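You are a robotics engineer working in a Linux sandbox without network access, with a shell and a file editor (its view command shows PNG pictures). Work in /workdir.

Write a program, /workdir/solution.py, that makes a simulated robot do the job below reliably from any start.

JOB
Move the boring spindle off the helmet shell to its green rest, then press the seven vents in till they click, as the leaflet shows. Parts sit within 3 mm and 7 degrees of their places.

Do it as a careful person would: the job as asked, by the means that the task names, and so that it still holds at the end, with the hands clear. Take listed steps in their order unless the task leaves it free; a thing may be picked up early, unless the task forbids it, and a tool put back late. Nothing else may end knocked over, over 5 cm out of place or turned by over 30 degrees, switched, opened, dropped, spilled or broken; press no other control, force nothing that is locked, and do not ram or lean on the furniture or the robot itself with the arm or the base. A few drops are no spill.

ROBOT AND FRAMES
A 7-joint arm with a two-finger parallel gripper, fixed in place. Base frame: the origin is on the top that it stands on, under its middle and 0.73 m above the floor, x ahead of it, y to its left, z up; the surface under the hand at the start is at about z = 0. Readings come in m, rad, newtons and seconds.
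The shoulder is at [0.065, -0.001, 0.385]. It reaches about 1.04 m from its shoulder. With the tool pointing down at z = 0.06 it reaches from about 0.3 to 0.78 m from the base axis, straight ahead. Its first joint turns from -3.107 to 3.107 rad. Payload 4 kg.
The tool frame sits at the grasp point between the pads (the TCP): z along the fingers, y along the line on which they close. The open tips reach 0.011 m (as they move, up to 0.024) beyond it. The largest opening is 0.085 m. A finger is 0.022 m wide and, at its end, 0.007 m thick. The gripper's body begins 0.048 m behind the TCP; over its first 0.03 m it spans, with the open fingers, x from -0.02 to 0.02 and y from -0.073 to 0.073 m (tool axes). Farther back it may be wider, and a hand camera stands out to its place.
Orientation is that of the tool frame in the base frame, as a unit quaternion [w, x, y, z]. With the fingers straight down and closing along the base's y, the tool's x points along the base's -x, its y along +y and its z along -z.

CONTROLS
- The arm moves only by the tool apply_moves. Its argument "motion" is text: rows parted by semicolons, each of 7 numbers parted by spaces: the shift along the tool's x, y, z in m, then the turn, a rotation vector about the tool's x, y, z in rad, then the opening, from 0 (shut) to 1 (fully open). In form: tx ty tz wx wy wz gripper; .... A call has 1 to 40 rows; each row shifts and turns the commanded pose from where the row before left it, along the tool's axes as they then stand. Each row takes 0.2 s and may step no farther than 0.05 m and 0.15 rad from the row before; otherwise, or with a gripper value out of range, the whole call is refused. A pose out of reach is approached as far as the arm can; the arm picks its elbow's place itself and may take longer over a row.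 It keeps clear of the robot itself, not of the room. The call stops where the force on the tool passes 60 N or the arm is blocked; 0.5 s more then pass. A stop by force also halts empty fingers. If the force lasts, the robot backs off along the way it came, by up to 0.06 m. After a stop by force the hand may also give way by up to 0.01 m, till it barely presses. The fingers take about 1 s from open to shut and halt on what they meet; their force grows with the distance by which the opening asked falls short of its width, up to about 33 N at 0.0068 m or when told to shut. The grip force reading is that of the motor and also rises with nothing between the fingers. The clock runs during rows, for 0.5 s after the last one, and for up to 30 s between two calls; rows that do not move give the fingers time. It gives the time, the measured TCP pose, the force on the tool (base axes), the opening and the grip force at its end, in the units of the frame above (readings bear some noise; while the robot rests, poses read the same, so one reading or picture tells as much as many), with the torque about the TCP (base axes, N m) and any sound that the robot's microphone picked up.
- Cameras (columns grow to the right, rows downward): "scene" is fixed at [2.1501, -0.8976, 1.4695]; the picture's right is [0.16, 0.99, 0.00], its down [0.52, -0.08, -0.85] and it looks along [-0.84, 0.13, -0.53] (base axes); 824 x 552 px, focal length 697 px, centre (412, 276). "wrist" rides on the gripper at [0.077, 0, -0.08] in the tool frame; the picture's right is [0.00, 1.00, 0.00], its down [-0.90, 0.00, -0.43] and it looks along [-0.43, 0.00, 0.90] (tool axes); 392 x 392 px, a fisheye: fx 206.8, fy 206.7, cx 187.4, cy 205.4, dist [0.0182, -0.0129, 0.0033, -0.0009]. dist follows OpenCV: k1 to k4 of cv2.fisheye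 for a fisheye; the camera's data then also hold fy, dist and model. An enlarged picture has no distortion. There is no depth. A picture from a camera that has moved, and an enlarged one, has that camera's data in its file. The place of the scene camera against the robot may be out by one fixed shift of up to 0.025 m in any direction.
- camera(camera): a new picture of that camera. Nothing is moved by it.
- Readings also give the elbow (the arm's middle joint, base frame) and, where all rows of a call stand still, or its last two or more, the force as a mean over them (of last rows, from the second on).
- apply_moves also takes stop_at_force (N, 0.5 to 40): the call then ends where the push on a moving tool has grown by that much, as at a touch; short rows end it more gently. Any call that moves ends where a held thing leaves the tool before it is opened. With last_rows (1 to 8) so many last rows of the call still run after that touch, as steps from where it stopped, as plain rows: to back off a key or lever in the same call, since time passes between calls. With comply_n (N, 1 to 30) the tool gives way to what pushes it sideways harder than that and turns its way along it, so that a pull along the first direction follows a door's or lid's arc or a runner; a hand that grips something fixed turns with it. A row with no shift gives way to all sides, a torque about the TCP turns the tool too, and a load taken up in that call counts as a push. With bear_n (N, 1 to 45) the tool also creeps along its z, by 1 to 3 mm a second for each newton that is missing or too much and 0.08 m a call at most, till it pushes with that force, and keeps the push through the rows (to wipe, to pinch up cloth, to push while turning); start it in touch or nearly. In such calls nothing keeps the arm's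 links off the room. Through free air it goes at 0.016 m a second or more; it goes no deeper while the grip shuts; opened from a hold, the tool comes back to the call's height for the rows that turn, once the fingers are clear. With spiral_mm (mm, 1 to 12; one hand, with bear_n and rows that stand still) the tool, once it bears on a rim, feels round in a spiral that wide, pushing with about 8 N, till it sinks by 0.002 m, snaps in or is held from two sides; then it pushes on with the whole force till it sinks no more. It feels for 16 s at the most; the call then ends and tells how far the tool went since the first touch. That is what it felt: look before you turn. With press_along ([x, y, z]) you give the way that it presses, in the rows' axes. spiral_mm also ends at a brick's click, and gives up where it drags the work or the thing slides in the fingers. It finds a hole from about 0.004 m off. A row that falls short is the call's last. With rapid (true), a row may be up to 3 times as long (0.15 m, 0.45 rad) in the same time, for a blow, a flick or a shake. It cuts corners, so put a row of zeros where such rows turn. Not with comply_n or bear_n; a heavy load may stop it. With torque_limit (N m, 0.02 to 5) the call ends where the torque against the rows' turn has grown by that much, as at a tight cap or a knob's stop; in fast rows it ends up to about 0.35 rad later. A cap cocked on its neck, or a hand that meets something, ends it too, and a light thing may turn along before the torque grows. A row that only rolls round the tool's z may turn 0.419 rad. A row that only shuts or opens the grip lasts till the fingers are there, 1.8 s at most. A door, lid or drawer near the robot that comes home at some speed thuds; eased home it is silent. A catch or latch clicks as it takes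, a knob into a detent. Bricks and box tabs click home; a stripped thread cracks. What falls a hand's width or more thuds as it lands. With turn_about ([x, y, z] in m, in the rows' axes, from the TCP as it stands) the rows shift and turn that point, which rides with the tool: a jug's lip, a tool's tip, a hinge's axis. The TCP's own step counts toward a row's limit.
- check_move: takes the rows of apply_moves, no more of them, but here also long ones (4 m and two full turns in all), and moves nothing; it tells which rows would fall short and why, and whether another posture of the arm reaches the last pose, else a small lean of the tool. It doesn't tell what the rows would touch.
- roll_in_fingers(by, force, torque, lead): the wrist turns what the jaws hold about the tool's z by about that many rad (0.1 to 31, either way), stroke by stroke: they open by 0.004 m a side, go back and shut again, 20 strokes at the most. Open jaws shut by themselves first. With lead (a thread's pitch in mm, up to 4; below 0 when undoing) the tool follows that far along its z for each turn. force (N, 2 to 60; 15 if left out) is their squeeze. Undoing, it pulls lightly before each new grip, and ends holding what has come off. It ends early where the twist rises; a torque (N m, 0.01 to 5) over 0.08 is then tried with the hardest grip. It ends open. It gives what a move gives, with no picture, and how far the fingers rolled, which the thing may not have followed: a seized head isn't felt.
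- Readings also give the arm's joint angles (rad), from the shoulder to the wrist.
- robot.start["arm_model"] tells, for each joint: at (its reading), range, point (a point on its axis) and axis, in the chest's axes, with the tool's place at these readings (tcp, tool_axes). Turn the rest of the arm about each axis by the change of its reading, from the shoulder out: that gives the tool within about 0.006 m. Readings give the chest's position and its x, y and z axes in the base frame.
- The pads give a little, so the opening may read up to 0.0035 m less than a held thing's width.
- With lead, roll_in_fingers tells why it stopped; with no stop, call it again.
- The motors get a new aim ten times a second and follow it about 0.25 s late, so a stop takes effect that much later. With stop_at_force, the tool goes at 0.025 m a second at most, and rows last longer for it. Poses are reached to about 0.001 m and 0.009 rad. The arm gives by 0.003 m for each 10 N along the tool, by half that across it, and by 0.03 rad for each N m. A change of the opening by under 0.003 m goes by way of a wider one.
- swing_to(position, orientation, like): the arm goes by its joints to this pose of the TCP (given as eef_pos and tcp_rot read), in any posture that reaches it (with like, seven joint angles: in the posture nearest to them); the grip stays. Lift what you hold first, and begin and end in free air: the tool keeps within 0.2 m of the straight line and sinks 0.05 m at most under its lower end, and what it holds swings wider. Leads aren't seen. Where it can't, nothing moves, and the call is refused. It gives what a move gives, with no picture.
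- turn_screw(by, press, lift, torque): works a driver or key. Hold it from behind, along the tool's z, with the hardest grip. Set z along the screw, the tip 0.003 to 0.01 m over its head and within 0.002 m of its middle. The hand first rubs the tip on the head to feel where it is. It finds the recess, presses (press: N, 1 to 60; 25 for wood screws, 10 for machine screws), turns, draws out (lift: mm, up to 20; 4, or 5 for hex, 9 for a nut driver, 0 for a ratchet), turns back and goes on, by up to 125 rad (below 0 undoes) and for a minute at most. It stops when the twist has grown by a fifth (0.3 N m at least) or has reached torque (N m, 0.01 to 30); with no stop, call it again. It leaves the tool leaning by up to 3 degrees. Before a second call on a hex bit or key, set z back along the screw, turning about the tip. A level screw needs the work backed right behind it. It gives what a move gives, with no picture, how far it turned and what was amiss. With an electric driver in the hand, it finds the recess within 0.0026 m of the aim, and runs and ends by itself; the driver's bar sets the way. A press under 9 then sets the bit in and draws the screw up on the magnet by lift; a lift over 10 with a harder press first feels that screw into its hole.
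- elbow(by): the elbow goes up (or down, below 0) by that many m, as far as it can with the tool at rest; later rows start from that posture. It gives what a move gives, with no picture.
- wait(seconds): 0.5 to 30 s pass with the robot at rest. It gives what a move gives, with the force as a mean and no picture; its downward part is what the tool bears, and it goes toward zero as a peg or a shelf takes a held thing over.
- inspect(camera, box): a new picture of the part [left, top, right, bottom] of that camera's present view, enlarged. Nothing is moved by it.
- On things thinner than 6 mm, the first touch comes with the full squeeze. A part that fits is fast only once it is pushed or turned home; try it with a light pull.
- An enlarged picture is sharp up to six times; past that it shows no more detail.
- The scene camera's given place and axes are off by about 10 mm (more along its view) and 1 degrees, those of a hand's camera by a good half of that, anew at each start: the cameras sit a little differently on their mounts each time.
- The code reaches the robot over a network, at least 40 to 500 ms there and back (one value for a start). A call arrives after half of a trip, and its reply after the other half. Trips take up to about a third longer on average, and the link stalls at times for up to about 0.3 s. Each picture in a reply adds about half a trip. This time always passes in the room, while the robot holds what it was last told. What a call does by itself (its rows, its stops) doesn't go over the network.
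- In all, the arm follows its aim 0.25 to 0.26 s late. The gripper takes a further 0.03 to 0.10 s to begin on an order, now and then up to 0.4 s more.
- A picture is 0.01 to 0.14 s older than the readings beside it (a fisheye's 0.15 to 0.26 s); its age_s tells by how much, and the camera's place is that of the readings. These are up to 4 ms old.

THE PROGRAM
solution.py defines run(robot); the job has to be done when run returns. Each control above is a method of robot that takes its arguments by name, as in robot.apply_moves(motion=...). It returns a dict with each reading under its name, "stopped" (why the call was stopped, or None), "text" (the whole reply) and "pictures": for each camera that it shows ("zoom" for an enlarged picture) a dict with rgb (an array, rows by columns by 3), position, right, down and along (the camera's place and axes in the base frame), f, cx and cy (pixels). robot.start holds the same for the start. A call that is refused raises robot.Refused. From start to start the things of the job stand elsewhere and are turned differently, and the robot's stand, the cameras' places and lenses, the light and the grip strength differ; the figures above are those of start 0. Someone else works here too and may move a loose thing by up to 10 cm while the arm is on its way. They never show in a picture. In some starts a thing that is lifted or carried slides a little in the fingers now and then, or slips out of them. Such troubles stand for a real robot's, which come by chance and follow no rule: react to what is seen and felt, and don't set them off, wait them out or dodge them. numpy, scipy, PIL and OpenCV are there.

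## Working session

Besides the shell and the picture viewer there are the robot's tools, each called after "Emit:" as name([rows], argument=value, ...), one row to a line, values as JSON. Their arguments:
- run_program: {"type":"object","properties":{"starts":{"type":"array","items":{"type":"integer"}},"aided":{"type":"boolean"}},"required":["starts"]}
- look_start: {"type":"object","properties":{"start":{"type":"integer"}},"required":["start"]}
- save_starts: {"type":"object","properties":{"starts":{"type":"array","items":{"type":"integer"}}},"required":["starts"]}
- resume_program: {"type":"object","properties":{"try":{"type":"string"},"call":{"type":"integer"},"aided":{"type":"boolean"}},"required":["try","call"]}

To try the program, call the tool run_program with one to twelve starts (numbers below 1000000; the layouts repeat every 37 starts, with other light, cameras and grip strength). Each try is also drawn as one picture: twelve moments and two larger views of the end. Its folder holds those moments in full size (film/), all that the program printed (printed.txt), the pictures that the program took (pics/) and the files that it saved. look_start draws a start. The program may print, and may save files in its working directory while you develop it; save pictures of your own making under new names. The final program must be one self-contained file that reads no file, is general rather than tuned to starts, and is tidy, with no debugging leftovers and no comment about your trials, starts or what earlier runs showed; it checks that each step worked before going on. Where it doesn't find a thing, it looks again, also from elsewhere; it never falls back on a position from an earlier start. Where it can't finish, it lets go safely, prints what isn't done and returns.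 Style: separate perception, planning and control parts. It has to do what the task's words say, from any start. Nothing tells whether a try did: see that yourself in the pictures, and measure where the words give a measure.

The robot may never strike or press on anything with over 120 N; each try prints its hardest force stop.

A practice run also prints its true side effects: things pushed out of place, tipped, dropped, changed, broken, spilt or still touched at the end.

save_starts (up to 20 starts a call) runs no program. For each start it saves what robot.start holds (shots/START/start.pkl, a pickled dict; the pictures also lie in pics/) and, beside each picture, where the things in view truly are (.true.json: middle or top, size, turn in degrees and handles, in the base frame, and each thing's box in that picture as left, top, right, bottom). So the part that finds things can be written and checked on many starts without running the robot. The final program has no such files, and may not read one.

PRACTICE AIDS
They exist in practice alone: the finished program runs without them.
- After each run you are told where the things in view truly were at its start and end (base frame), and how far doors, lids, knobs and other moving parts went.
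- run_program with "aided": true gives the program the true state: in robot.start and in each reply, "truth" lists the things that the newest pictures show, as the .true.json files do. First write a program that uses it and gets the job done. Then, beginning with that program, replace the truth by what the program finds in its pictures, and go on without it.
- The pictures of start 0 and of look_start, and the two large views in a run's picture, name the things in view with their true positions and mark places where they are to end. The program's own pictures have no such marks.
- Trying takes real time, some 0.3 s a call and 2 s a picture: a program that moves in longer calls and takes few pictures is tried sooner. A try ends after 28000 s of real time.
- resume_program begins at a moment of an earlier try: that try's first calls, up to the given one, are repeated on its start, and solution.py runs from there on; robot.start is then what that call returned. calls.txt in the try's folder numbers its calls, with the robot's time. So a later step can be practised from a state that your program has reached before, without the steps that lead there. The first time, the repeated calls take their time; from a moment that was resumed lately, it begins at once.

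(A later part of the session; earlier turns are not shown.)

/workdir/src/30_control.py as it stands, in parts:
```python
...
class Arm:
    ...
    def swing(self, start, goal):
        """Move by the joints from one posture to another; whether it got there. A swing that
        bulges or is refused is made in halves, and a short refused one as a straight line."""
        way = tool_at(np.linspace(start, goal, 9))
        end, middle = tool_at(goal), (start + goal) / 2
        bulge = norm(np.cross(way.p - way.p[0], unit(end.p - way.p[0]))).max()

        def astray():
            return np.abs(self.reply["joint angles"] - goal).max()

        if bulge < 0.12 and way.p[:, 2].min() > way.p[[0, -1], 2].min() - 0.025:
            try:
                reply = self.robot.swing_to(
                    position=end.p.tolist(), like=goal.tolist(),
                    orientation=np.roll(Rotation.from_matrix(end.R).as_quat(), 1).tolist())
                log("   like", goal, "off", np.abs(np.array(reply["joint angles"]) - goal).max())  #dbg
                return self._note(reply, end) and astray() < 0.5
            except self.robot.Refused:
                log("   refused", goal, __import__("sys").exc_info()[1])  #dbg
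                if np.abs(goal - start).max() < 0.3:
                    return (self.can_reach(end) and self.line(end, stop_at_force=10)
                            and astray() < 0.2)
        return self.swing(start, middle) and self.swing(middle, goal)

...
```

Emit:
run_program(starts=[121,122,123,124,125,126,127,128,129,130,131,132])

```text
start 121: the program ran to its end; ended at 571 s after 373 calls; force stops 0; side effects: none; picture: runs/041_start121/film.png
truly, at the start (base frame, m): boring spindle middle [0.488, -0.026, 0.242], turned -45.0 degrees; red vent middle [0.205, 0.033, 0.021], turned -64.0 degrees; blue vent middle [0.665, -0.218, 0.022], turned -10.0 degrees; yellow vent middle [0.267, 0.18, 0.021], turned 94.0 degrees; yellow vent middle [0.738, -0.291, 0.021], turned -93.0 degrees; blue vent middle [0.636, 0.149, 0.011], turned -37.0 degrees; red vent middle [0.465, -0.295, 0.011], turned 7.0 degrees; white vent middle [0.326, -0.094, 0.021], turned 92.0 degrees
truly, at the end (base frame, m): boring spindle middle [0.685, -0.101, 0.206], turned -45.0 degrees; red vent middle [0.549, -0.042, 0.168], turned 9.0 degrees; blue vent middle [0.452, -0.061, 0.169], turned -33.0 degrees; yellow vent middle [0.426, -0.009, 0.168], turned 95.0 degrees; yellow vent middle [0.472, 0.034, 0.168], turned -9.0 degrees; blue vent middle [0.526, 0.013, 0.168], turned 113.0 degrees; red vent middle [0.502, -0.081, 0.169], turned 24.0 degrees; white vent middle [0.488, -0.025, 0.184], turned 137.0 degrees; helmet shell jig middle [0.513, -0.049, 0.095], turned -45.0 degrees; shell vent kit board middle [0.497, -0.04, 0.011], turned -45.0 degrees
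Done: the spindle is on its rest and the seven vents have clicked in.

start 122: the program ran to its end; ended at 395 s after 275 calls; force stops 0; side effects: none; picture: runs/041_start122/film.png
truly, at the start (base frame, m): boring spindle middle [0.488, -0.026, 0.242], turned -45.0 degrees; red vent middle [0.323, -0.149, 0.011], turned -24.0 degrees; blue vent middle [0.709, -0.26, 0.022], turned 174.0 degrees; yellow vent middle [0.37, 0.272, 0.021], turned 156.0 degrees; yellow vent middle [0.631, -0.379, 0.021], turned -69.0 degrees; blue vent middle [0.219, 0.097, 0.021], turned -125.0 degrees; red vent middle [0.796, -0.173, 0.021], turned 86.0 degrees; white vent middle [0.285, 0.146, 0.021], turned -163.0 degrees
truly, at the end (base frame, m): boring spindle middle [0.685, -0.101, 0.206], turned -45.0 degrees; red vent middle [0.549, -0.042, 0.168], turned -114.0 degrees; blue vent middle [0.526, 0.013, 0.168], turned -150.0 degrees; yellow vent middle [0.472, 0.034, 0.168], turned 100.0 degrees; yellow vent middle [0.426, -0.009, 0.168], turned 63.0 degrees; blue vent middle [0.452, -0.061, 0.169], turned -113.0 degrees; red vent middle [0.502, -0.081, 0.169], turned -3.0 degrees; white vent middle [0.488, -0.026, 0.183], turned -178.0 degrees; helmet shell jig middle [0.513, -0.049, 0.095], turned -45.0 degrees; shell vent kit board middle [0.497, -0.04, 0.011], turned -45.0 degrees
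Done: the spindle is on its rest and the seven vents have clicked in.

start 123: the program ran to its end; ended at 693 s after 484 calls; force stops 0; side effects: none; picture: runs/041_start123/film.png
truly, at the start (base frame, m): boring spindle middle [0.414, 0.277, 0.242], turned 0.0 degrees; red vent middle [0.158, 0.076, 0.012], turned 1.0 degrees; blue vent middle [0.536, 0.074, 0.011], turned -102.0 degrees; yellow vent middle [0.199, 0.091, 0.011], turned -9.0 degrees; yellow vent middle [0.457, 0.073, 0.011], turned -82.0 degrees; blue vent middle [0.411, 0.504, 0.011], turned -148.0 degrees; red vent middle [0.694, 0.392, 0.021], turned 85.0 degrees; white vent middle [0.366, 0.098, 0.011], turned 78.0 degrees; helmet shell jig middle [0.448, 0.278, 0.095], turned 0.0 degrees
truly, at the end (base frame, m): boring spindle middle [0.605, 0.363, 0.206], turned 0.0 degrees; red vent middle [0.468, 0.308, 0.168], turned 153.0 degrees; blue vent middle [0.413, 0.226, 0.169], turned -151.0 degrees; yellow vent middle [0.357, 0.245, 0.169], turned -56.0 degrees; yellow vent middle [0.359, 0.308, 0.168], turned -54.0 degrees; blue vent middle [0.413, 0.331, 0.169], turned -73.0 degrees; red vent middle [0.463, 0.248, 0.169], turned 98.0 degrees; white vent middle [0.414, 0.277, 0.183], turned -127.0 degrees; helmet shell jig middle [0.448, 0.278, 0.095], turned 0.0 degrees; shell vent kit board middle [0.43, 0.273, 0.011], turned 0.0 degrees
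Done: the spindle is on its rest and the seven vents have clicked in.

start 124: the program ran to its end; ended at 808 s after 497 calls; force stops 0; side effects: none; picture: runs/041_start124/film.png
truly, at the start (base frame, m): boring spindle middle [0.414, 0.277, 0.242], turned 0.0 degrees; red vent middle [0.416, 0.099, 0.011], turned 120.0 degrees; blue vent middle [0.705, 0.386, 0.021], turned 165.0 degrees; yellow vent middle [0.121, 0.256, 0.021], turned 108.0 degrees; yellow vent middle [0.767, 0.217, 0.021], turned -37.0 degrees; blue vent middle [0.223, 0.354, 0.021], turned -170.0 degrees; red vent middle [0.674, 0.181, 0.022], turned -18.0 degrees; white vent middle [0.457, 0.122, 0.021], turned 2.0 degrees
truly, at the end (base frame, m): boring spindle middle [0.605, 0.363, 0.206], turned -1.0 degrees; red vent middle [0.468, 0.308, 0.168], turned -38.0 degrees; blue vent middle [0.413, 0.331, 0.168], turned 158.0 degrees; yellow vent middle [0.357, 0.245, 0.168], turned 115.0 degrees; yellow vent middle [0.359, 0.308, 0.168], turned 92.0 degrees; blue vent middle [0.413, 0.226, 0.169], turned 57.0 degrees; red vent middle [0.462, 0.248, 0.168], turned -57.0 degrees; white vent middle [0.413, 0.277, 0.183], turned 15.0 degrees; helmet shell jig middle [0.448, 0.278, 0.095], turned 0.0 degrees; shell vent kit board middle [0.43, 0.273, 0.011], turned 0.0 degrees
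Done: the spindle is on its rest and the seven vents have clicked in.

start 125: the program ran to its end; ended at 533 s after 289 calls; force stops 0; side effects: none; picture: runs/041_start125/film.png
truly, at the start (base frame, m): boring spindle middle [0.277, 0.487, 0.242], turned -90.0 degrees; red vent middle [0.092, 0.667, 0.011], turned -130.0 degrees; blue vent middle [0.114, 0.296, 0.021], turned -37.0 degrees; yellow vent middle [0.394, 0.787, 0.021], turned 46.0 degrees; yellow vent middle [0.36, 0.121, 0.021], turned 164.0 degrees; blue vent middle [0.306, 0.68, 0.021], turned 91.0 degrees; red vent middle [0.387, 0.225, 0.021], turned -158.0 degrees; white vent middle [0.303, 0.806, 0.021], turned 82.0 degrees
truly, at the end (base frame, m): boring spindle middle [0.363, 0.296, 0.206], turned -91.0 degrees; red vent middle [0.248, 0.438, 0.169], turned -79.0 degrees; blue vent middle [0.226, 0.488, 0.169], turned -65.0 degrees; yellow vent middle [0.308, 0.541, 0.168], turned 19.0 degrees; yellow vent middle [0.245, 0.543, 0.168], turned -24.0 degrees; blue vent middle [0.331, 0.488, 0.168], turned 51.0 degrees; red vent middle [0.308, 0.433, 0.169], turned 18.0 degrees; white vent middle [0.277, 0.487, 0.183], turned 108.0 degrees; helmet shell jig middle [0.278, 0.453, 0.095], turned -90.0 degrees; shell vent kit board middle [0.273, 0.47, 0.011], turned -90.0 degrees
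Done: the spindle is on its rest and the seven vents have clicked in.

start 126: the program ran to its end; ended at 489 s after 339 calls; force stops 0; side effects: none; picture: runs/041_start126/film.png
truly, at the start (base frame, m): boring spindle middle [0.453, 0.01, 0.242], turned -45.0 degrees; red vent middle [0.276, -0.091, 0.011], turned 173.0 degrees; blue vent middle [0.603, -0.315, 0.021], turned -43.0 degrees; yellow vent middle [0.189, -0.014, 0.011], turned 105.0 degrees; yellow vent middle [0.493, -0.286, 0.011], turned -97.0 degrees; blue vent middle [0.382, 0.193, 0.022], turned 40.0 degrees; red vent middle [0.716, -0.26, 0.021], turned -122.0 degrees; white vent middle [0.18, 0.199, 0.021], turned 113.0 degrees; helmet shell jig middle [0.478, -0.014, 0.095], turned -45.0 degrees
truly, at the end (base frame, m): boring spindle middle [0.649, -0.065, 0.206], turned -45.0 degrees; red vent middle [0.467, -0.046, 0.169], turned -6.0 degrees; blue vent middle [0.416, -0.025, 0.169], turned -117.0 degrees; yellow vent middle [0.39, 0.027, 0.168], turned 121.0 degrees; yellow vent middle [0.436, 0.07, 0.168], turned 32.0 degrees; blue vent middle [0.49, 0.048, 0.168], turned 125.0 degrees; red vent middle [0.513, -0.006, 0.168], turned -76.0 degrees; white vent middle [0.453, 0.009, 0.183], turned 15.0 degrees; helmet shell jig middle [0.478, -0.014, 0.095], turned -45.0 degrees; shell vent kit board middle [0.462, -0.005, 0.011], turned -45.0 degrees
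Done: the spindle is on its rest and the seven vents have clicked in.

start 127: the program ran to its end; ended at 621 s after 433 calls; force stops 0; side effects: none; picture: runs/041_start127/film.png
truly, at the start (base frame, m): boring spindle middle [0.363, 0.327, 0.242], turned 0.0 degrees; red vent middle [0.218, 0.149, 0.011], turned 136.0 degrees; blue vent middle [0.535, 0.544, 0.011], turned 12.0 degrees; yellow vent middle [0.402, 0.495, 0.011], turned -173.0 degrees; yellow vent middle [0.74, 0.256, 0.021], turned -70.0 degrees; blue vent middle [0.096, 0.414, 0.021], turned -99.0 degrees; red vent middle [0.434, 0.144, 0.011], turned -147.0 degrees; white vent middle [0.078, 0.333, 0.021], turned 74.0 degrees; helmet shell jig middle [0.397, 0.328, 0.095], turned 0.0 degrees
truly, at the end (base frame, m): boring spindle middle [0.555, 0.413, 0.206], turned -3.0 degrees; red vent middle [0.417, 0.359, 0.168], turned 165.0 degrees; blue vent middle [0.362, 0.381, 0.168], turned -145.0 degrees; yellow vent middle [0.307, 0.295, 0.168], turned -29.0 degrees; yellow vent middle [0.309, 0.358, 0.168], turned 31.0 degrees; blue vent middle [0.362, 0.276, 0.169], turned -48.0 degrees; red vent middle [0.412, 0.298, 0.169], turned -110.0 degrees; white vent middle [0.363, 0.327, 0.183], turned -51.0 degrees; helmet shell jig middle [0.397, 0.328, 0.095], turned 0.0 degrees; shell vent kit board middle [0.38, 0.323, 0.011], turned 0.0 degrees
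Done: the spindle is on its rest and the seven vents have clicked in.

start 128: the program ran to its end; ended at 354 s after 263 calls; force stops 0; side effects: none; picture: runs/041_start128/film.png
truly, at the start (base frame, m): boring spindle middle [0.453, 0.01, 0.242], turned -45.0 degrees; red vent middle [0.232, 0.25, 0.021], turned 90.0 degrees; blue vent middle [0.723, -0.203, 0.021], turned 161.0 degrees; yellow vent middle [0.532, 0.193, 0.011], turned -77.0 degrees; yellow vent middle [0.762, -0.145, 0.021], turned -97.0 degrees; blue vent middle [0.243, 0.188, 0.021], turned -168.0 degrees; red vent middle [0.707, -0.119, 0.021], turned -4.0 degrees; white vent middle [0.281, 0.283, 0.021], turned -178.0 degrees
truly, at the end (base frame, m): boring spindle middle [0.649, -0.065, 0.206], turned -45.0 degrees; red vent middle [0.467, -0.046, 0.169], turned 121.0 degrees; blue vent middle [0.416, -0.025, 0.169], turned 41.0 degrees; yellow vent middle [0.436, 0.07, 0.168], turned -66.0 degrees; yellow vent middle [0.39, 0.027, 0.168], turned 12.0 degrees; blue vent middle [0.49, 0.048, 0.168], turned 3.0 degrees; red vent middle [0.513, -0.006, 0.169], turned -45.0 degrees; white vent middle [0.453, 0.01, 0.184], turned -119.0 degrees; helmet shell jig middle [0.478, -0.014, 0.095], turned -45.0 degrees; shell vent kit board middle [0.462, -0.005, 0.011], turned -45.0 degrees
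Done: the spindle is on its rest and the seven vents have clicked in.

start 129: the program ran to its end; ended at 614 s after 432 calls; force stops 0; side effects: none; picture: runs/041_start129/film.png
truly, at the start (base frame, m): boring spindle middle [0.488, -0.026, 0.242], turned -45.0 degrees; red vent middle [0.305, -0.122, 0.011], turned -50.0 degrees; blue vent middle [0.467, -0.317, 0.011], turned 14.0 degrees; yellow vent middle [0.573, 0.17, 0.011], turned -86.0 degrees; yellow vent middle [0.748, -0.314, 0.021], turned -132.0 degrees; blue vent middle [0.368, -0.186, 0.011], turned 116.0 degrees; red vent middle [0.779, -0.175, 0.021], turned 43.0 degrees; white vent middle [0.202, -0.01, 0.011], turned -148.0 degrees; helmet shell jig middle [0.513, -0.049, 0.095], turned -45.0 degrees; shell vent kit board middle [0.497, -0.04, 0.011], turned -45.0 degrees
truly, at the end (base frame, m): boring spindle middle [0.684, -0.101, 0.206], turned -45.0 degrees; red vent middle [0.502, -0.081, 0.169], turned 35.0 degrees; blue vent middle [0.526, 0.013, 0.168], turned -161.0 degrees; yellow vent middle [0.472, 0.034, 0.169], turned -4.0 degrees; blue vent middle [0.452, -0.061, 0.169], turned 123.0 degrees; red vent middle [0.549, -0.042, 0.169], turned 16.0 degrees; white vent middle [0.488, -0.026, 0.183], turned 144.0 degrees; helmet shell jig middle [0.513, -0.049, 0.095], turned -45.0 degrees; shell vent kit board middle [0.497, -0.04, 0.011], turned -45.0 degrees
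Done: the spindle is on its rest and the seven vents have clicked in.

start 130: the program ran to its end; ended at 550 s after 384 calls; force stops 0; side effects: none; picture: runs/041_start130/film.png
truly, at the start (base frame, m): boring spindle middle [0.096, 0.488, 0.242], turned 45.0 degrees; red vent middle [-0.056, 0.238, 0.021], turned 126.0 degrees; blue vent middle [0.386, 0.69, 0.021], turned 154.0 degrees; yellow vent middle [-0.128, 0.433, 0.022], turned 80.0 degrees; yellow vent middle [0.323, 0.446, 0.011], turned -155.0 degrees; blue vent middle [-0.113, 0.256, 0.021], turned 18.0 degrees; red vent middle [0.425, 0.538, 0.011], turned 118.0 degrees; white vent middle [-0.202, 0.348, 0.021], turned -64.0 degrees
truly, at the end (base frame, m): boring spindle middle [0.171, 0.685, 0.206], turned 45.0 degrees; red vent middle [0.112, 0.549, 0.169], turned -25.0 degrees; blue vent middle [0.131, 0.452, 0.169], turned 68.0 degrees; yellow vent middle [0.036, 0.472, 0.168], turned 143.0 degrees; yellow vent middle [0.079, 0.426, 0.168], turned -19.0 degrees; blue vent middle [0.058, 0.526, 0.168], turned -116.0 degrees; red vent middle [0.151, 0.502, 0.168], turned 93.0 degrees; white vent middle [0.096, 0.488, 0.183], turned -138.0 degrees; helmet shell jig middle [0.12, 0.513, 0.095], turned 45.0 degrees; shell vent kit board middle [0.111, 0.497, 0.011], turned 45.0 degrees
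Done: the spindle is on its rest and the seven vents have clicked in.

start 131: the program ran to its end; ended at 428 s after 262 calls; force stops 0; side effects: none; picture: runs/041_start131/film.png
truly, at the start (base frame, m): boring spindle middle [0.264, 0.327, 0.242], turned 0.0 degrees; red vent middle [0.162, 0.134, 0.011], turned -165.0 degrees; blue vent middle [0.402, 0.134, 0.011], turned -79.0 degrees; yellow vent middle [0.369, 0.502, 0.011], turned 18.0 degrees; blue vent middle [-0.04, 0.264, 0.021], turned -147.0 degrees; red vent middle [0.521, 0.235, 0.021], turned 6.0 degrees; white vent middle [0.067, 0.392, 0.022], turned -98.0 degrees
truly, at the end (base frame, m): boring spindle middle [0.455, 0.413, 0.206], turned 0.0 degrees; red vent middle [0.318, 0.358, 0.168], turned 117.0 degrees; blue vent middle [0.263, 0.381, 0.168], turned 49.0 degrees; yellow vent middle [0.209, 0.358, 0.168], turned 169.0 degrees; yellow vent middle [0.207, 0.295, 0.168], turned -17.0 degrees; blue vent middle [0.262, 0.276, 0.169], turned 145.0 degrees; red vent middle [0.312, 0.298, 0.169], turned -24.0 degrees; white vent middle [0.263, 0.327, 0.184], turned -109.0 degrees; helmet shell jig middle [0.298, 0.328, 0.095], turned 0.0 degrees; shell vent kit board middle [0.28, 0.323, 0.011], turned 0.0 degrees
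Done: the spindle is on its rest and the seven vents have clicked in.

start 132: the program ran to its end; ended at 686 s after 491 calls; force stops 0; side effects: none; picture: runs/041_start132/film.png
truly, at the start (base frame, m): boring spindle middle [0.413, 0.327, 0.242], turned 0.0 degrees; red vent middle [0.428, 0.166, 0.021], turned -4.0 degrees; blue vent middle [0.497, 0.172, 0.021], turned 174.0 degrees; yellow vent middle [0.285, 0.165, 0.021], turned 9.0 degrees; yellow vent middle [0.638, 0.17, 0.021], turned -112.0 degrees; blue vent middle [0.152, 0.237, 0.021], turned -14.0 degrees; red vent middle [0.75, 0.352, 0.021], turned 173.0 degrees; white vent middle [0.358, 0.104, 0.011], turned -8.0 degrees; helmet shell jig middle [0.448, 0.328, 0.095], turned 0.0 degrees
truly, at the end (base frame, m): boring spindle middle [0.605, 0.413, 0.206], turned 0.0 degrees; red vent middle [0.462, 0.298, 0.169], turned -40.0 degrees; blue vent middle [0.412, 0.276, 0.169], turned 171.0 degrees; yellow vent middle [0.357, 0.295, 0.168], turned 95.0 degrees; yellow vent middle [0.359, 0.358, 0.168], turned -69.0 degrees; blue vent middle [0.412, 0.381, 0.168], turned 160.0 degrees; red vent middle [0.467, 0.359, 0.168], turned -173.0 degrees; white vent middle [0.413, 0.327, 0.183], turned -85.0 degrees; helmet shell jig middle [0.448, 0.328, 0.095], turned 0.0 degrees; shell vent kit board middle [0.43, 0.323, 0.011], turned 0.0 degrees
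Done: the spindle is on its rest and the seven vents have clicked in.
```

View /workdir/runs/041_start129/film.png

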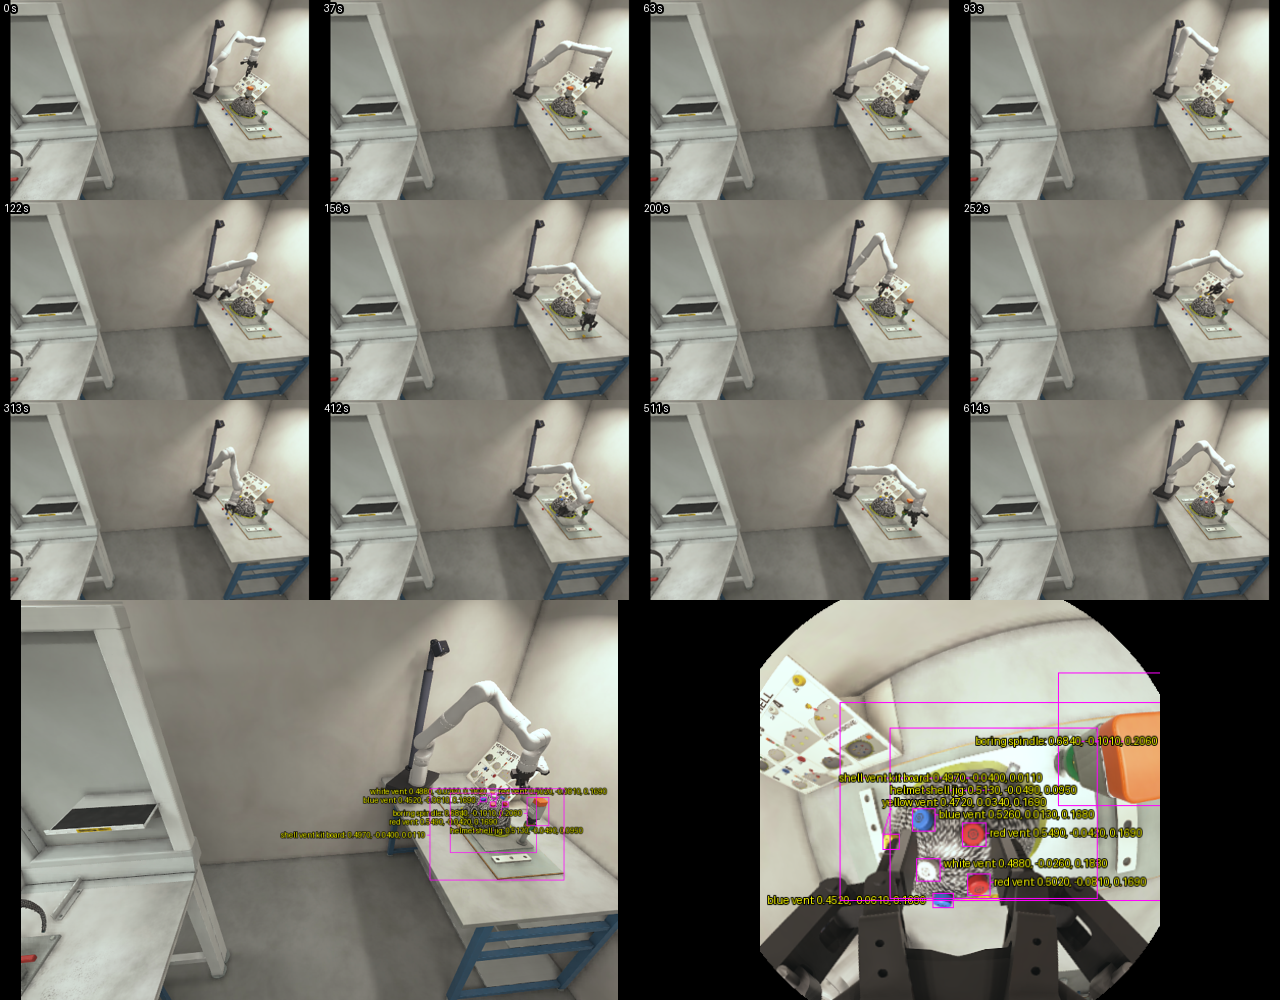

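```bash
cd /workdir && ls runs/041_start129 runs/041_start129/pics | tail -30; for s in $(seq 121 132); do echo "== $s"; cat runs/041_start$s/printed.txt | tail -3; done; head -30 runs/041_start129/calls.txt; df -h /workdir | tail -1
```

```text
388_zoom.json
388_zoom.png
395_zoom.json
395_zoom.png
404_zoom.json
404_zoom.png
414_zoom.json
414_zoom.png
423_zoom.json
423_zoom.png
429_zoom.json
429_zoom.png
441_zoom.json
441_zoom.png
442_zoom.json
442_zoom.png
443_zoom.json
443_zoom.png
444_zoom.json
444_zoom.png
447_zoom.json
447_zoom.png
451_zoom.json
451_zoom.png
459_zoom.json
459_zoom.png
465_zoom.json
465_zoom.png
476_zoom.json
476_zoom.png
== 121
Done: the spindle is on its rest and the seven vents have clicked in.
== 122
Done: the spindle is on its rest and the seven vents have clicked in.
== 123
Done: the spindle is on its rest and the seven vents have clicked in.
== 124
Done: the spindle is on its rest and the seven vents have clicked in.
== 125
Done: the spindle is on its rest and the seven vents have clicked in.
== 126
Done: the spindle is on its rest and the seven vents have clicked in.
== 127
Done: the spindle is on its rest and the seven vents have clicked in.
== 128
Done: the spindle is on its rest and the seven vents have clicked in.
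== 129
Done: the spindle is on its rest and the seven vents have clicked in.
== 130
Done: the spindle is on its rest and the seven vents have clicked in.
== 131
Done: the spindle is on its rest and the seven vents have clicked in.
== 132
Done: the spindle is on its rest and the seven vents have clicked in.
1 2.2 s swing_to
2 8.3 s swing_to
3 9.4 s wait
4 9.4 s camera
5 11.0 s swing_to
6 12.1 s wait
7 12.1 s inspect
8 12.2 s inspect
9 12.3 s inspect
10 19.1 s swing_to
11 20.1 s wait
12 20.2 s inspect
13 20.3 s inspect
14 20.4 s inspect
15 30.5 s swing_to
16 31.6 s wait
17 31.7 s inspect
18 31.8 s inspect
19 31.9 s inspect
20 36.7 s swing_to
21 37.8 s wait
22 37.9 s inspect
23 38.0 s inspect
24 42.1 s swing_to
25 42.2 s check_move
26 43.2 s wait
27 43.3 s inspect
28 46.9 s apply_moves
29 49.0 s apply_moves
30 51.5 s apply_moves
/dev/vda        252G  2.8G   79G   4% /
```

```bash
cd /workdir && cat tools/show.py; ls runs/041_start129/pics | grep png | tr '\n' ' '; python - <<'E'
import json,glob,numpy as np,cv2
p=np.array([0.426,-0.009,0.172])
tiles=[]
for f in sorted(glob.glob('runs/041_start129/pics/*.json')):
    if 'true' in f: continue
    d=json.load(open(f))
    try:
        v=p-np.array(d['position']); z=v@np.array(d['along'])
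        u=d['cx']+d['f']*(v@np.array(d['right']))/z; w=d['cy']+d['f']*(v@np.array(d['down']))/z
    except Exception as e:
        print(f,e,list(d)); break
    im=cv2.imread(f[:-5]+'.png')
    if z>0 and 0<u<im.shape[1] and 0<w<im.shape[0] and z<0.5:
        print(f[-14:],round(z,3),int(u),int(w),im.shape,round(d['f']))
        r=int(0.04*d['f']/z)
        t=cv2.getRectSubPix(im,(2*r,2*r),(float(u),float(w)))
        t=cv2.resize(t,(240,240)); cv2.putText(t,f[-14:-5],(2,14),0,0.5,(0,255,0),1)
        tiles.append(t)
tiles=tiles[-15:]
while len(tiles)%5: tiles.append(np.zeros_like(tiles[0]))
cv2.imwrite('view/y129.png',np.vstack([np.hstack(tiles[i:i+5]) for i in range(0,len(tiles),5)]))
E
python - <<'E'
import re
for s in range(121,133):
    L=[l.split() for l in open(f'/workdir/runs/041_start{s}/calls.txt')]
    out=[]
    for i in range(2,len(L)):
        if L[i][3]=='wait' and float(L[i][1])-float(L[i-1][1])>2.8 and L[i-1][3]=='apply_moves' and L[i-2][3]=='apply_moves':
            out.append((L[i][0],L[i][1],round(float(L[i][1])-float(L[i-1][1]),1)))
    print(s,out)
E
```

```text
import sys,glob
from PIL import Image,ImageDraw
r=sys.argv[1].split(':'); run=glob.glob(f'runs/{int(r[0]):03d}_start{r[1] if len(r)>1 else "*"}')[0]; a,b=int(sys.argv[2]),int(sys.argv[3]); cols=int(sys.argv[4]) if len(sys.argv)>4 else 5; sz=int(sys.argv[5]) if len(sys.argv)>5 else 300
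fs=[f for f in sorted(glob.glob(run+'/pics/*.png'),key=lambda f:int(f.split('/')[-1].split('_')[0])) if a<=int(f.split('/')[-1].split('_')[0])<=b]
W=Image.new('RGB',(sz*cols,sz*((len(fs)+cols-1)//cols)))
for k,f in enumerate(fs):
    i=Image.open(f).convert('RGB'); s=min(i.size); i=i.crop(((i.width-s)//2,0,(i.width+s)//2,s)).resize((sz,sz),Image.LANCZOS)
    ImageDraw.Draw(i).text((3,3),f.split('/')[-1],fill=(255,0,255)); W.paste(i,(sz*(k%cols),sz*(k//cols)))
W.save('view/a.png')
000_scene.png 000_wrist.png 005_wrist.png 008_zoom.png 009_zoom.png 010_zoom.png 014_zoom.png 015_zoom.png 016_zoom.png 020_zoom.png 021_zoom.png 022_zoom.png 026_zoom.png 027_zoom.png 032_zoom.png 038_zoom.png 043_zoom.png 046_zoom.png 050_zoom.png 055_zoom.png 058_zoom.png 059_zoom.png 060_zoom.png 062_zoom.png 063_zoom.png 064_zoom.png 065_zoom.png 069_zoom.png 070_zoom.png 072_zoom.png 073_zoom.png 075_zoom.png 079_zoom.png 086_zoom.png 096_zoom.png 104_zoom.png 116_zoom.png 123_zoom.png 132_zoom.png 146_zoom.png 155_zoom.png 160_zoom.png 173_zoom.png 174_zoom.png 175_zoom.png 176_zoom.png 179_zoom.png 186_zoom.png 195_zoom.png 203_zoom.png 214_zoom.png 223_zoom.png 231_zoom.png 241_zoom.png 250_zoom.png 256_zoom.png 267_zoom.png 274_zoom.png 282_zoom.png 289_zoom.png 300_zoom.png 306_zoom.png 315_zoom.png 324_zoom.png 333_zoom.png 342_zoom.png 349_zoom.png 362_zoom.png 370_zoom.png 377_zoom.png 388_zoom.png 395_zoom.png 404_zoom.png 414_zoom.png 423_zoom.png 429_zoom.png 441_zoom.png 442_zoom.png 443_zoom.png 444_zoom.png 447_zoom.png 451_zoom.png 459_zoom.png 465_zoom.png 476_zoom.png 000_wrist.json 0.349 194 158 (392, 392, 3) 207
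005_wrist.json 0.404 186 179 (392, 392, 3) 207
/008_zoom.json 0.391 234 302 (392, 392, 3) 621
/009_zoom.json 0.391 98 142 (392, 392, 3) 1034
/010_zoom.json 0.391 315 367 (392, 392, 3) 152
/014_zoom.json 0.303 302 153 (392, 392, 3) 546
/015_zoom.json 0.303 37 312 (392, 392, 3) 312
/020_zoom.json 0.283 87 309 (392, 392, 3) 395
/026_zoom.json 0.247 120 176 (392, 392, 3) 364
/032_zoom.json 0.254 145 109 (392, 392, 3) 361
/038_zoom.json 0.235 161 62 (392, 392, 3) 204
/064_zoom.json 0.137 269 64 (392, 392, 3) 210
/160_zoom.json 0.204 388 257 (392, 392, 3) 915
/173_zoom.json 0.145 193 248 (392, 392, 3) 876
/176_zoom.json 0.145 225 109 (392, 392, 3) 500
/256_zoom.json 0.206 207 288 (392, 392, 3) 911
/377_zoom.json 0.245 163 319 (392, 392, 3) 925
/429_zoom.json 0.219 38 309 (392, 392, 3) 901
121 []
122 []
123 []
124 []
125 []
126 []
127 []
128 []
129 []
130 []
131 []
132 []
```

View /workdir/view/y129.png

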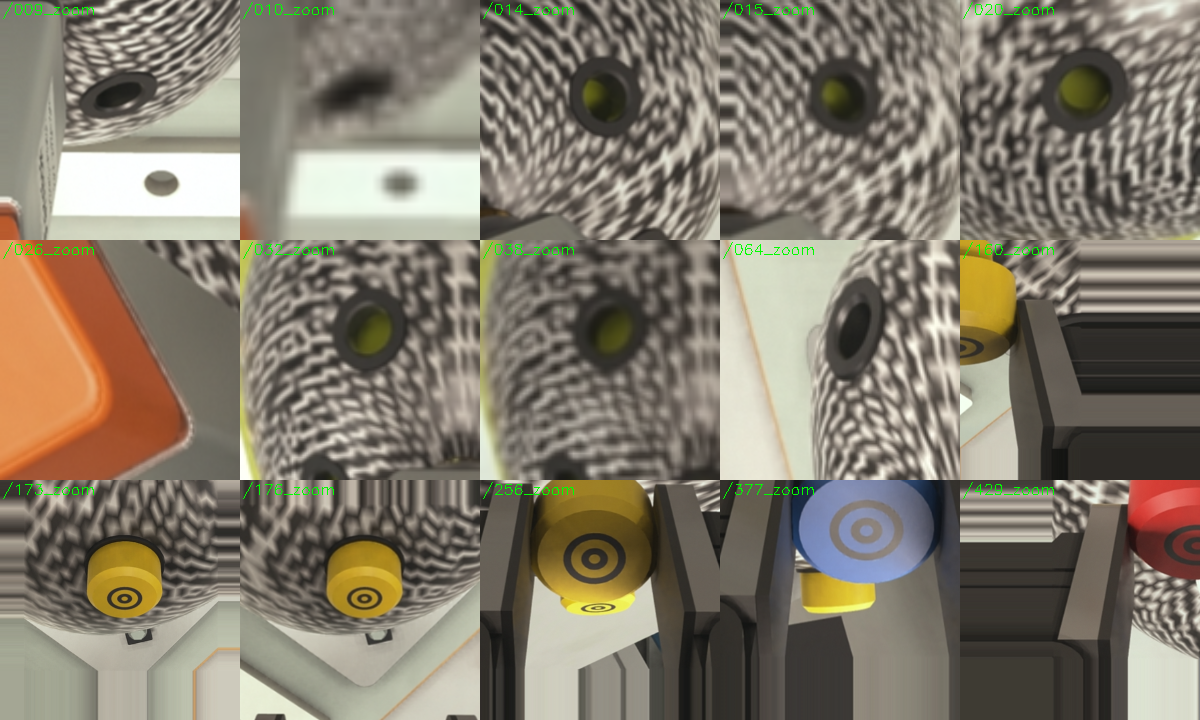

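```bash
cd /workdir && grep -n "^# =\|^class \|^def " solution.py | head -200 | awk -F: '{printf "%s:%s | ", $1, $2}' | cut -c1-6000; echo; grep -n -A22 "def note_loss" solution.py
```

```text
18:# ====================================================================================== | 20:# ====================================================================================== | 25:def dot(a, b) | 29:def norm(v) | 33:def unit(v) | 38:def angle(a, b) | 42:def wrap(angles) | 46:def turn(vectors) | 52:def turn_about(axis, angles) | 56:def turn_onto(a, b) | 62:def across(axis) | 68:def axes_along(axis) | 72:def circle(count) | 76:def spokes(axis, count) | 81:def directions(count) | 88:def grid(*axes) | 92:def steps(low, high, step) | 97:class Frame | 121:def level_frame(x, y, yaw) | 126:class Part | 143:# ====================================================================================== | 145:# ====================================================================================== | 155:def vent_height(axis) | 217:def hand_balls(opening) | 230:# ====================================================================================== | 232:# ====================================================================================== | 235:class Picture | 314:def sample(image, pixels) | 322:def has_colour(rgb, name) | 335:def blobs(picture, colour) | 343:def sightings(picture, colour, width, low, high) | 356:def find_jig(picture) | 379:class Survey | 411:def sight_disc(picture, disc, radius, reach) | 431:def adjust(survey, views, reach, tolerance, before, spread) | 469:def calibrate(before, views, spread) | 476:def hidden_by_cylinder(points, eye, radius, low, high) | 486:def vent_outline() | 505:class Vent(Part) | 533:class EdgeMap | 612:def settle(maps, thing, reaches, ways) | 627:def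 best_of(things) | 631:def fit_vent(picture, point, axes, reach) | 646:def vent_colour(picture, vent) | 659:def vent_in_hand(picture, tool, held) | 673:def enclosed_spots(picture, cells) | 691:def find_vents(picture, cells, crowded, holes, bolts) | 711:def spindle_rings() | 731:def spindle_distance(local) | 740:class Spindle(Frame) | 782:def spindle_under(cap, R) | 786:def find_cap(picture, near, jig) | 800:class CapView | 826:def settle_spindle(views, rivals, doubt=lambda spindle | 836:def meeting_point(eyes, rays) | 842:def fit_spindle(views) | 862:def spindle_in_hand(picture, tool, held) | 890:# ====================================================================================== | 892:# ====================================================================================== | 895:def beyond(gaps) | 900:def box_distance(xyz, low, high) | 904:def post_distance(xyz, x, y, radius, low, high) | 909:def shell_radius(x, y) | 914:def shell_distance(xyz) | 922:class World | 1001:def world_at_first(jig) | 1005:def stands_on(spindle, place) | 1011:def clear_of_hand(tool, opening, points) | 1021:def arm_chain(q) | 1029:def tool_at(q) | 1036:def postures(tool, twist) | 1059:def posture_at(tool, reading) | 1068:def hand_points(tool, balls) | 1072:def arm_clearance(world, q) | 1084:def clearance(world, q, balls) | 1091:def travel_time(a, b) | 1095:def fingertips(tool) | 1099:def high_postures(start, goal, chance) | 1113:def low_postures(world, start, goal, chance) | 1124:def cheapest_way(nodes, pairs, costs, passable) | 1145:def plan_route(world, start, goal, balls, loaded, chance) | 1183:class Station | 1197:def cheapest_first(found) | 1201:def varied(options) | 1210:def shortfall(room, wanted) | 1215:def stations(world, now, poses, costs, backs=0.0, opening=FULL_OPENING, ignore=None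, margin=0.0) | 1254:def vantages(world, now, eyes, yaws, costs=0.0) | 1262:def vantages_round(world, now, point, height, used) | 1273:def spindle_balls(spindle) | 1278:def way_out(world, balls) | 1288:def spindle_holds() | 1304:def tool_holding(held, spindle) | 1310:def rest_stations(world, now, held, rest) | 1320:def resting_costs(world, rest) | 1329:def spindle_stations(world, now, spindle, holds, failed=()) | 1343:def repeats(poses, failed) | 1349:def free_spots(world, now, size, room, count) | 1368:def lay_down_stations(world, now, held, holds) | 1401:def fingertip_lead(centres, direction) | 1406:def insertable(held) | 1412:def grasps(world, vent, opening, seating) | 1451:def pinches(vent, opening) | 1467:def grasp_stations(world, now, vent, seating, failed=(), anyhow=False, brush=0.0) | 1486:def nudge_stations(world, now, vent, seating, failed) | 1506:def tool_for(held, target, like) | 1512:def placings(held, target) | 1518:def seat_stations(world, now, held, seat) | 1524:def sheltered_stations(world, now, held, seat) | 1541:def seating_costs(world, seat) | 1553:def set_down_stations(world, now, held, target) | 1565:def put_down_stations(world, now, held, seating) | 1591:def search_stations(world, now, cells, weights, visited) | 1608:# ====================================================================================== | 1610:# ====================================================================================== | 1613:class Setback(Exception) | 1617:class DeadEnd(Exception) | 1621:class Arm | 1752:# ====================================================================================== | 1754:# ====================================================================================== | 1757:class Job | 2330:def run(robot) | 

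1797:    def note_loss(self):
1798-        """What was held has fallen: get the hand out of its way and let it come to rest."""
1799-        arm = self.arm
1800-        if isinstance(self.held, Spindle):
1801-            self.world.spindle, self.unsettled = replace(self.held.out_of(arm.tool), score=0), True
1802-        self.held, self.lost_at = None, arm.tool.p * [1, 1, 0]
1803-        arm.line(arm.aim.shifted(0.05 * UP))
1804-        arm.grip(WIDE)
1805-        arm.pause(2)
1806-
1807-    def check_grip(self):
1808-        if self.held and not self.arm.holding:
1809-            raise Setback("what was held slipped out of the fingers")
1810-
1811-    def balls(self):
1812-        """The hand and its load, in the tool frame."""
1813-        vent = [(0, 0, PAD_TIP, 0.018)]
1814-        load = spindle_balls(self.held) if isinstance(self.held, Spindle) else vent
1815-        return np.r_[hand_balls(max(self.arm.opening, self.arm.width)), load]
1816-
1817-    def travel(self, options):
1818-        """Go to the entry of the first of the stations that can be reached, and return it."""
1819-        arm = self.arm
```

```bash
cd /workdir && n=$(grep -n "^class Arm" solution.py | cut -d: -f1); sed -n "$((n-25)),$((n+330))p" solution.py
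```

```text
    cells, weights = cells[::1 + len(cells) // 300], weights[::1 + len(cells) // 300]
    gains = np.zeros(len(eyes))
    for k, eye in enumerate(eyes):
        under = angle(eye - cells, UP) < 0.55
        if under.any():
            gains[k] = weights[under] @ world.in_sight(eye, cells[under])
    useful = gains > 0
    if not useful.any():
        return []
    return vantages(world, now, eyes[useful], circle(8), -2 * np.log(gains[useful, None]))


# ======================================================================================
# Control
# ======================================================================================


class Setback(Exception):
    """A step did not work out; it may be tried again."""


class DeadEnd(Exception):
    """A step did not work out, and trying it again would not help."""


class Arm:
    """Moves, grips and takes pictures, and keeps track of the commanded pose (`aim`)."""

    def __init__(self, robot):
        self.robot, self.reply = robot, robot.start
        self.lens = robot.start["pictures"]["wrist"]
        self.aim, self.opening = self.tool, FULL_OPENING
        self.mount, self.still, self.heard = np.zeros(6), True, ""

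    @property
    def tool(self):
        turned = Rotation.from_quat(np.roll(self.reply["tcp_rot"], -1))
        return Frame(np.array(self.reply["eef_pos"], float), turned.as_matrix())

    @property
    def posture(self):
        return posture_at(self.tool, np.array(self.reply["joint angles"], float))

    @property
    def width(self):
        return self.reply["gripper_width"]

    @property
    def holding(self):
        blocked = self.width > self.opening + 0.002 or self.reply["grip_force"] > 1.5
        return blocked and self.width > 0.009

    @property
    def clicked(self):
        return "snap" in self.heard or "click" in self.heard

    def _note(self, reply, goal):
        """Take in a move's reply; whether the move got to its goal."""
        self.reply, self.still = reply, False
        self.heard += reply["text"].partition("heard:")[2].partition("\n")[0]
        force = np.linalg.norm(reply["contact_force"])
        near = norm(self.tool.p - goal.p) <= 0.004 + 0.0007 * force
        square = np.trace(goal.R.T @ self.tool.R) >= 1 + 2 * np.cos(0.05 + 0.002 * force)
        self.aim = goal if near and square and not reply["stopped"] else self.tool
        return self.aim is goal

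    def _rows(self, start, goal, step):
        shift, twist = goal.p - start.p, Rotation.from_matrix(start.R.T @ goal.R).as_rotvec()
        count = int(np.clip(np.ceil(max(norm(shift) / step, norm(twist) / 0.1)), 1, 40))
        return ";".join(" ".join(f"{value:.6f}" for value in (
            *(shift / count @ start.R @ turn(twist * k / count)), *(twist / count),
            self.opening / FULL_OPENING)) for k in range(count))

    def line(self, goal, step=0.025, **options):
        """Move straight to the goal, `step` m to a row; whether it got there."""
        return self.path([(goal, step)], **options)

    def path(self, legs, **options):
        """Move along straight legs, each a goal and its m to a row; whether it got to the end."""
        poses = [self.aim] + [goal for goal, _ in legs]
        rows = ";".join(self._rows(start, *leg) for start, leg in zip(poses, legs))
        return self._note(self.robot.apply_moves(motion=rows, **options), poses[-1])

    def can_reach(self, goal):
        reply = self.robot.check_move(motion=self._rows(self.aim, goal, 0.025))
        return not reply.get("would fall short")

    def swing(self, start, goal):
        """Move by the joints from one posture to another; whether it got there. A swing that
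        bulges or is refused is made in halves, and a short refused one as a straight line."""
        way = tool_at(np.linspace(start, goal, 9))
        end, middle = tool_at(goal), (start + goal) / 2
        bulge = norm(np.cross(way.p - way.p[0], unit(end.p - way.p[0]))).max()

        def astray():
            return np.abs(self.reply["joint angles"] - goal).max()

        if bulge < 0.12 and way.p[:, 2].min() > way.p[[0, -1], 2].min() - 0.025:
            try:
                reply = self.robot.swing_to(
                    position=end.p.tolist(), like=goal.tolist(),
                    orientation=np.roll(Rotation.from_matrix(end.R).as_quat(), 1).tolist())
                return self._note(reply, end) and astray() < 0.5
            except self.robot.Refused:
                if np.abs(goal - start).max() < 0.3:
                    return (self.can_reach(end) and self.line(end, stop_at_force=10)
                            and astray() < 0.2)
        return self.swing(start, middle) and self.swing(middle, goal)

    def grip(self, opening):
        if opening != self.opening:
            self.opening, aim = opening, self.aim
            self.line(aim)
            self.aim = self.aim if self.reply["stopped"] else aim

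    def ease_grip(self):
        """Hold on with less than half of the full squeeze, as suits a small, light part."""
        self.grip(self.width - 0.0033)

    def feel_in(self, direction, force):
        """Feel round for the hole that a held thing has just missed, and push it in."""
        rows = ";".join([self._rows(self.aim, self.aim, 1)] * 5)
        reply = self.robot.apply_moves(motion=rows, bear_n=force, spiral_mm=4,
                                       press_along=(direction @ self.aim.R).tolist())
        self._note(reply, self.aim)
        self.aim = self.tool

    def pause(self, seconds):
        self.reply, self.still = self.robot.wait(seconds=seconds), True

    def look(self):
        if not self.still:
            self.pause(0.5)
        return Picture(self.robot.camera(camera="wrist")["pictures"]["wrist"], self.mount)

    def overview(self):
        return Picture(self.robot.camera(camera="scene")["pictures"]["scene"])

    def lens_now(self):
        """The wide picture's geometry at the present pose."""
        axes = self.tool.R @ CAMERA.R
        return Picture(dict(self.lens, position=self.tool.out(CAMERA.p), right=axes[:, 0],
                            down=axes[:, 1], along=axes[:, 2]), self.mount)

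    def zoom(self, point, half):
        """An enlarged picture that reaches `half` m to each side of the point."""
        if not self.still:
            self.pause(0.5)
        lens = self.lens_now()
        size = np.array(lens.rgb.shape[1::-1])
        half = np.clip(half / lens.pixel_size(point), 30, 130)
        middle = np.clip(lens.project(point), half, size - half)
        box = np.r_[middle - half, middle + half].astype(int).tolist()
        return Picture(self.robot.inspect(camera="wrist", box=box)["pictures"]["zoom"], self.mount)


# ======================================================================================
# The job
# ======================================================================================


class Job:
    """The steps of the job. `held` is what is in the fingers (tool frame), `failed` the grips
    that did not work, `brush` how far the fingers may feel into a tight place, and `unsettled`
    tells that the jig may have been nudged."""

    def __init__(self, robot):
        self.robot, self.arm = robot, Arm(robot)
        self.survey = self.world = self.rack_holes = None
        self.held = self.lost_at = None
        self.failed, self.brush, self.unsettled = [], 0.0, False
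        self.chance = np.random.default_rng(0)
        self.left = ["spindle to its rest"] + [f"{collar.colour} vent" for collar in COLLARS]

    def do(self):
        """The steps in the leaflet's order; `left` keeps those that are not done yet."""
        self.attempt(self.locate_jig, 2)
        self.attempt(self.calibrate_camera, 3)
        self.attempt(self.park_spindle, 10)
        self.left.pop(0)
        self.attempt(self.note_vents, 3)
        for number in range(len(COLLARS)):
            seating = seating_costs(self.world, self.survey.seat(number))
            self.failed, self.brush = [], 0.0
            self.attempt(lambda: self.fit_vent(number, seating), 30)
            self.world.seated.append(self.survey.seat(number))
            self.left.pop(0)

    def attempt(self, step, times):
        """Repeat a step until it reports that it is done."""
        reason = "it did not work out"
        for _ in range(times):
            try:
                if step():
                    return
            except Setback as setback:
                reason = setback
                if self.held and not self.arm.holding:
                    self.note_loss()
        raise Setback(reason)

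    def note_loss(self):
        """What was held has fallen: get the hand out of its way and let it come to rest."""
        arm = self.arm
        if isinstance(self.held, Spindle):
            self.world.spindle, self.unsettled = replace(self.held.out_of(arm.tool), score=0), True
        self.held, self.lost_at = None, arm.tool.p * [1, 1, 0]
        arm.line(arm.aim.shifted(0.05 * UP))
        arm.grip(WIDE)
        arm.pause(2)

    def check_grip(self):
        if self.held and not self.arm.holding:
            raise Setback("what was held slipped out of the fingers")

    def balls(self):
        """The hand and its load, in the tool frame."""
        vent = [(0, 0, PAD_TIP, 0.018)]
        load = spindle_balls(self.held) if isinstance(self.held, Spindle) else vent
        return np.r_[hand_balls(max(self.arm.opening, self.arm.width)), load]

    def travel(self, options):
        """Go to the entry of the first of the stations that can be reached, and return it."""
        arm = self.arm
        for station in islice(varied(options), 12):
            now, before = arm.posture, arm.reply
            near = norm(arm.aim.p - station.entry.p) < 0.03
            if near and np.abs(now - station.posture).max() < 0.25:
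                there = arm.line(station.entry)
            else:
                there = self.follow(plan_route(self.world, now, station.posture, self.balls(),
                                               bool(self.held), self.chance))
            self.check_grip()
            if arm.reply is not before and arm.reply["stopped"]:
                raise Setback("the arm was stopped on its way")
            no_approach = np.allclose(station.pose.p, station.entry.p)
            if there and (no_approach or arm.can_reach(station.pose)):
                return station
        raise Setback("there was no free way to go")

    def follow(self, route):
        """Swing from posture to posture; whether the arm got to the last."""
        for start, goal in zip(route, route[1:]):
            self.check_grip()
            if not self.arm.swing(start, goal):
                return False
        return bool(route)

    def view_from(self, eye, yaws, costs=0.0):
        """Put the camera at the eye, or failing that near it."""
        shifts = np.r_[[(0, 0, 0)], 0.06 * spokes(UP, 6), 0.13 * spokes(UP, 6), [0.06 * UP]]
        self.travel(vantages(self.world, self.arm.posture, eye + shifts, yaws,
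                             costs + 25 * norm(shifts)[:, None]))

    def in_view(self, points):
        eye = self.arm.tool.out(CAMERA.p)
        return (self.world.in_sight(eye, points)
                & clear_of_hand(self.arm.tool, max(self.arm.opening, self.arm.width), points))

    # ---- finding the jig ----

    def locate_jig(self):
        """Find the jig roughly, and again from right over it; look round if it is not in view."""
        pictures, arm = self.robot.start["pictures"], self.arm
        jig = find_jig(Picture(pictures["wrist"])) or find_jig(Picture(pictures["scene"]))
        for k in range(8):
            if jig:
                self.world = world_at_first(jig)
                aside = 0.05 * min(k, 1) * spokes(UP, 8)[k]
                self.view_from(jig.out([0.08, -0.03, 0.56] + aside), circle(8))
            else:
                raised = arm.aim.shifted(UP * max(0.0, 0.52 - arm.aim.p[2]))
                arm.line(Frame(raised.p, turn(UP * (1.2, 1.2, -2.4, -1.2, -1.2)[k % 5]) @ raised.R))
            seen = find_jig(arm.look())
            if seen and jig:
                self.survey = Survey(seen, np.zeros(6), np.zeros((len(MARKS), 2)))
                self.world = world_at_first(seen)
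                return True
            jig = jig or seen or find_jig(arm.overview())
        raise Setback("the jig with the spindle and the rest was not found")

    def view_marks(self, eyes, usable):
        """Pictures of the usable marks from the eyes (jig frame), the hand turned anew for each."""
        arm, views, used = self.arm, [], []
        marks = np.array([disc.centre for disc, _ in self.survey.discs()])
        groups = np.split(np.arange(len(marks)), np.cumsum([len(COLLARS) - 1, len(RACKS[0])]))
        for eye in eyes:
            yaws = circle(16)
            self.view_from(self.survey.jig.out(eye), yaws,
                           sum(4 * np.exp(-wrap(yaws - yaw) ** 2 / 0.8) for yaw in used))
            used.append(np.arctan2(-arm.aim.R[1, 0], -arm.aim.R[0, 0]))
            eye, unhidden = arm.tool.out(CAMERA.p), usable & self.in_view(marks + 0.012 * UP)
            for group in groups:
                rays = unit(marks[group[unhidden[group]]] - eye)
                if len(rays):
                    half = angle(rays, rays.mean(0)).max() * 0.35 + 0.04
                    views.append((arm.zoom(eye + unit(rays.mean(0)) * 0.35, half).data, unhidden))
        return views

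    def calibrate_camera(self):
        """Look at the jig from four sides and fit its place and the camera's mounting error."""
        self.arm.grip(FULL_OPENING)
        views = self.view_marks([(0.2, -0.06, 0.48), (0.02, -0.13, 0.48), (-0.17, -0.02, 0.48),
                                 (0.07, 0.1, 0.48)], True)
        survey, misses = calibrate(self.survey, views, UNKNOWN)
        if np.sum(misses < 0.001) < 14 or np.median(misses) > 0.001:
            self.locate_jig()
            raise Setback("the camera could not be calibrated on the jig")
        self.survey, self.world = survey, world_at_first(survey.jig)
        self.arm.mount = survey.mount + CLOSE_UP
        self.rack_holes = np.array([disc.centre for disc, radius in survey.discs()
                                    if radius == RACK_HOLE_RADIUS])
        return True

    def resurvey(self):
        """Sight the open collars and the rest anew, in case the jig has been nudged."""
        usable = np.array([radius != RACK_HOLE_RADIUS for _, radius in self.survey.discs()])
        usable[:max(0, len(self.world.seated) - 1)] = False
        views = self.view_marks([(0.13, -0.08, 0.46), (0.1, 0.03, 0.48)], usable)
        survey, misses = calibrate(self.survey, views, NUDGED)
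        if np.median(misses) < 0.002:
            self.survey = survey

    # ---- the spindle ----

    def park_spindle(self):
        """One round of getting the spindle onto its rest; whether it stands there."""
        arm, world = self.arm, self.world
        if not self.held:
            if not world.spindle.score:
                world.spindle = self.find_spindle()
            if self.unsettled:
                self.resurvey()
                self.note_vents()
                self.unsettled = False
            if stands_on(world.spindle, self.survey.rest()):
                return True
            self.pick_spindle()
        self.lift_spindle()
        options = rest_stations(world, arm.posture, self.held, self.survey.rest())
        if options:
            self.travel(options)
            self.seat_spindle()
        else:
            self.lay_spindle_down()
        return False

    def find_spindle(self):
        """Look from several sides, first where it was last, till the spindle's pose is sure."""
        arm, cap, eyes, views = self.arm, self.world.spindle.cap, [], []
        for _ in range(8):
            height = max(0.2, 0.44 - cap[2])
            self.travel(vantages_round(self.world, arm.posture, cap, height, eyes[-3:]))
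            eyes.append(arm.tool.out(CAMERA.p))
            seen = find_cap(arm.look(), cap, self.survey.jig)
            if seen is None:
```

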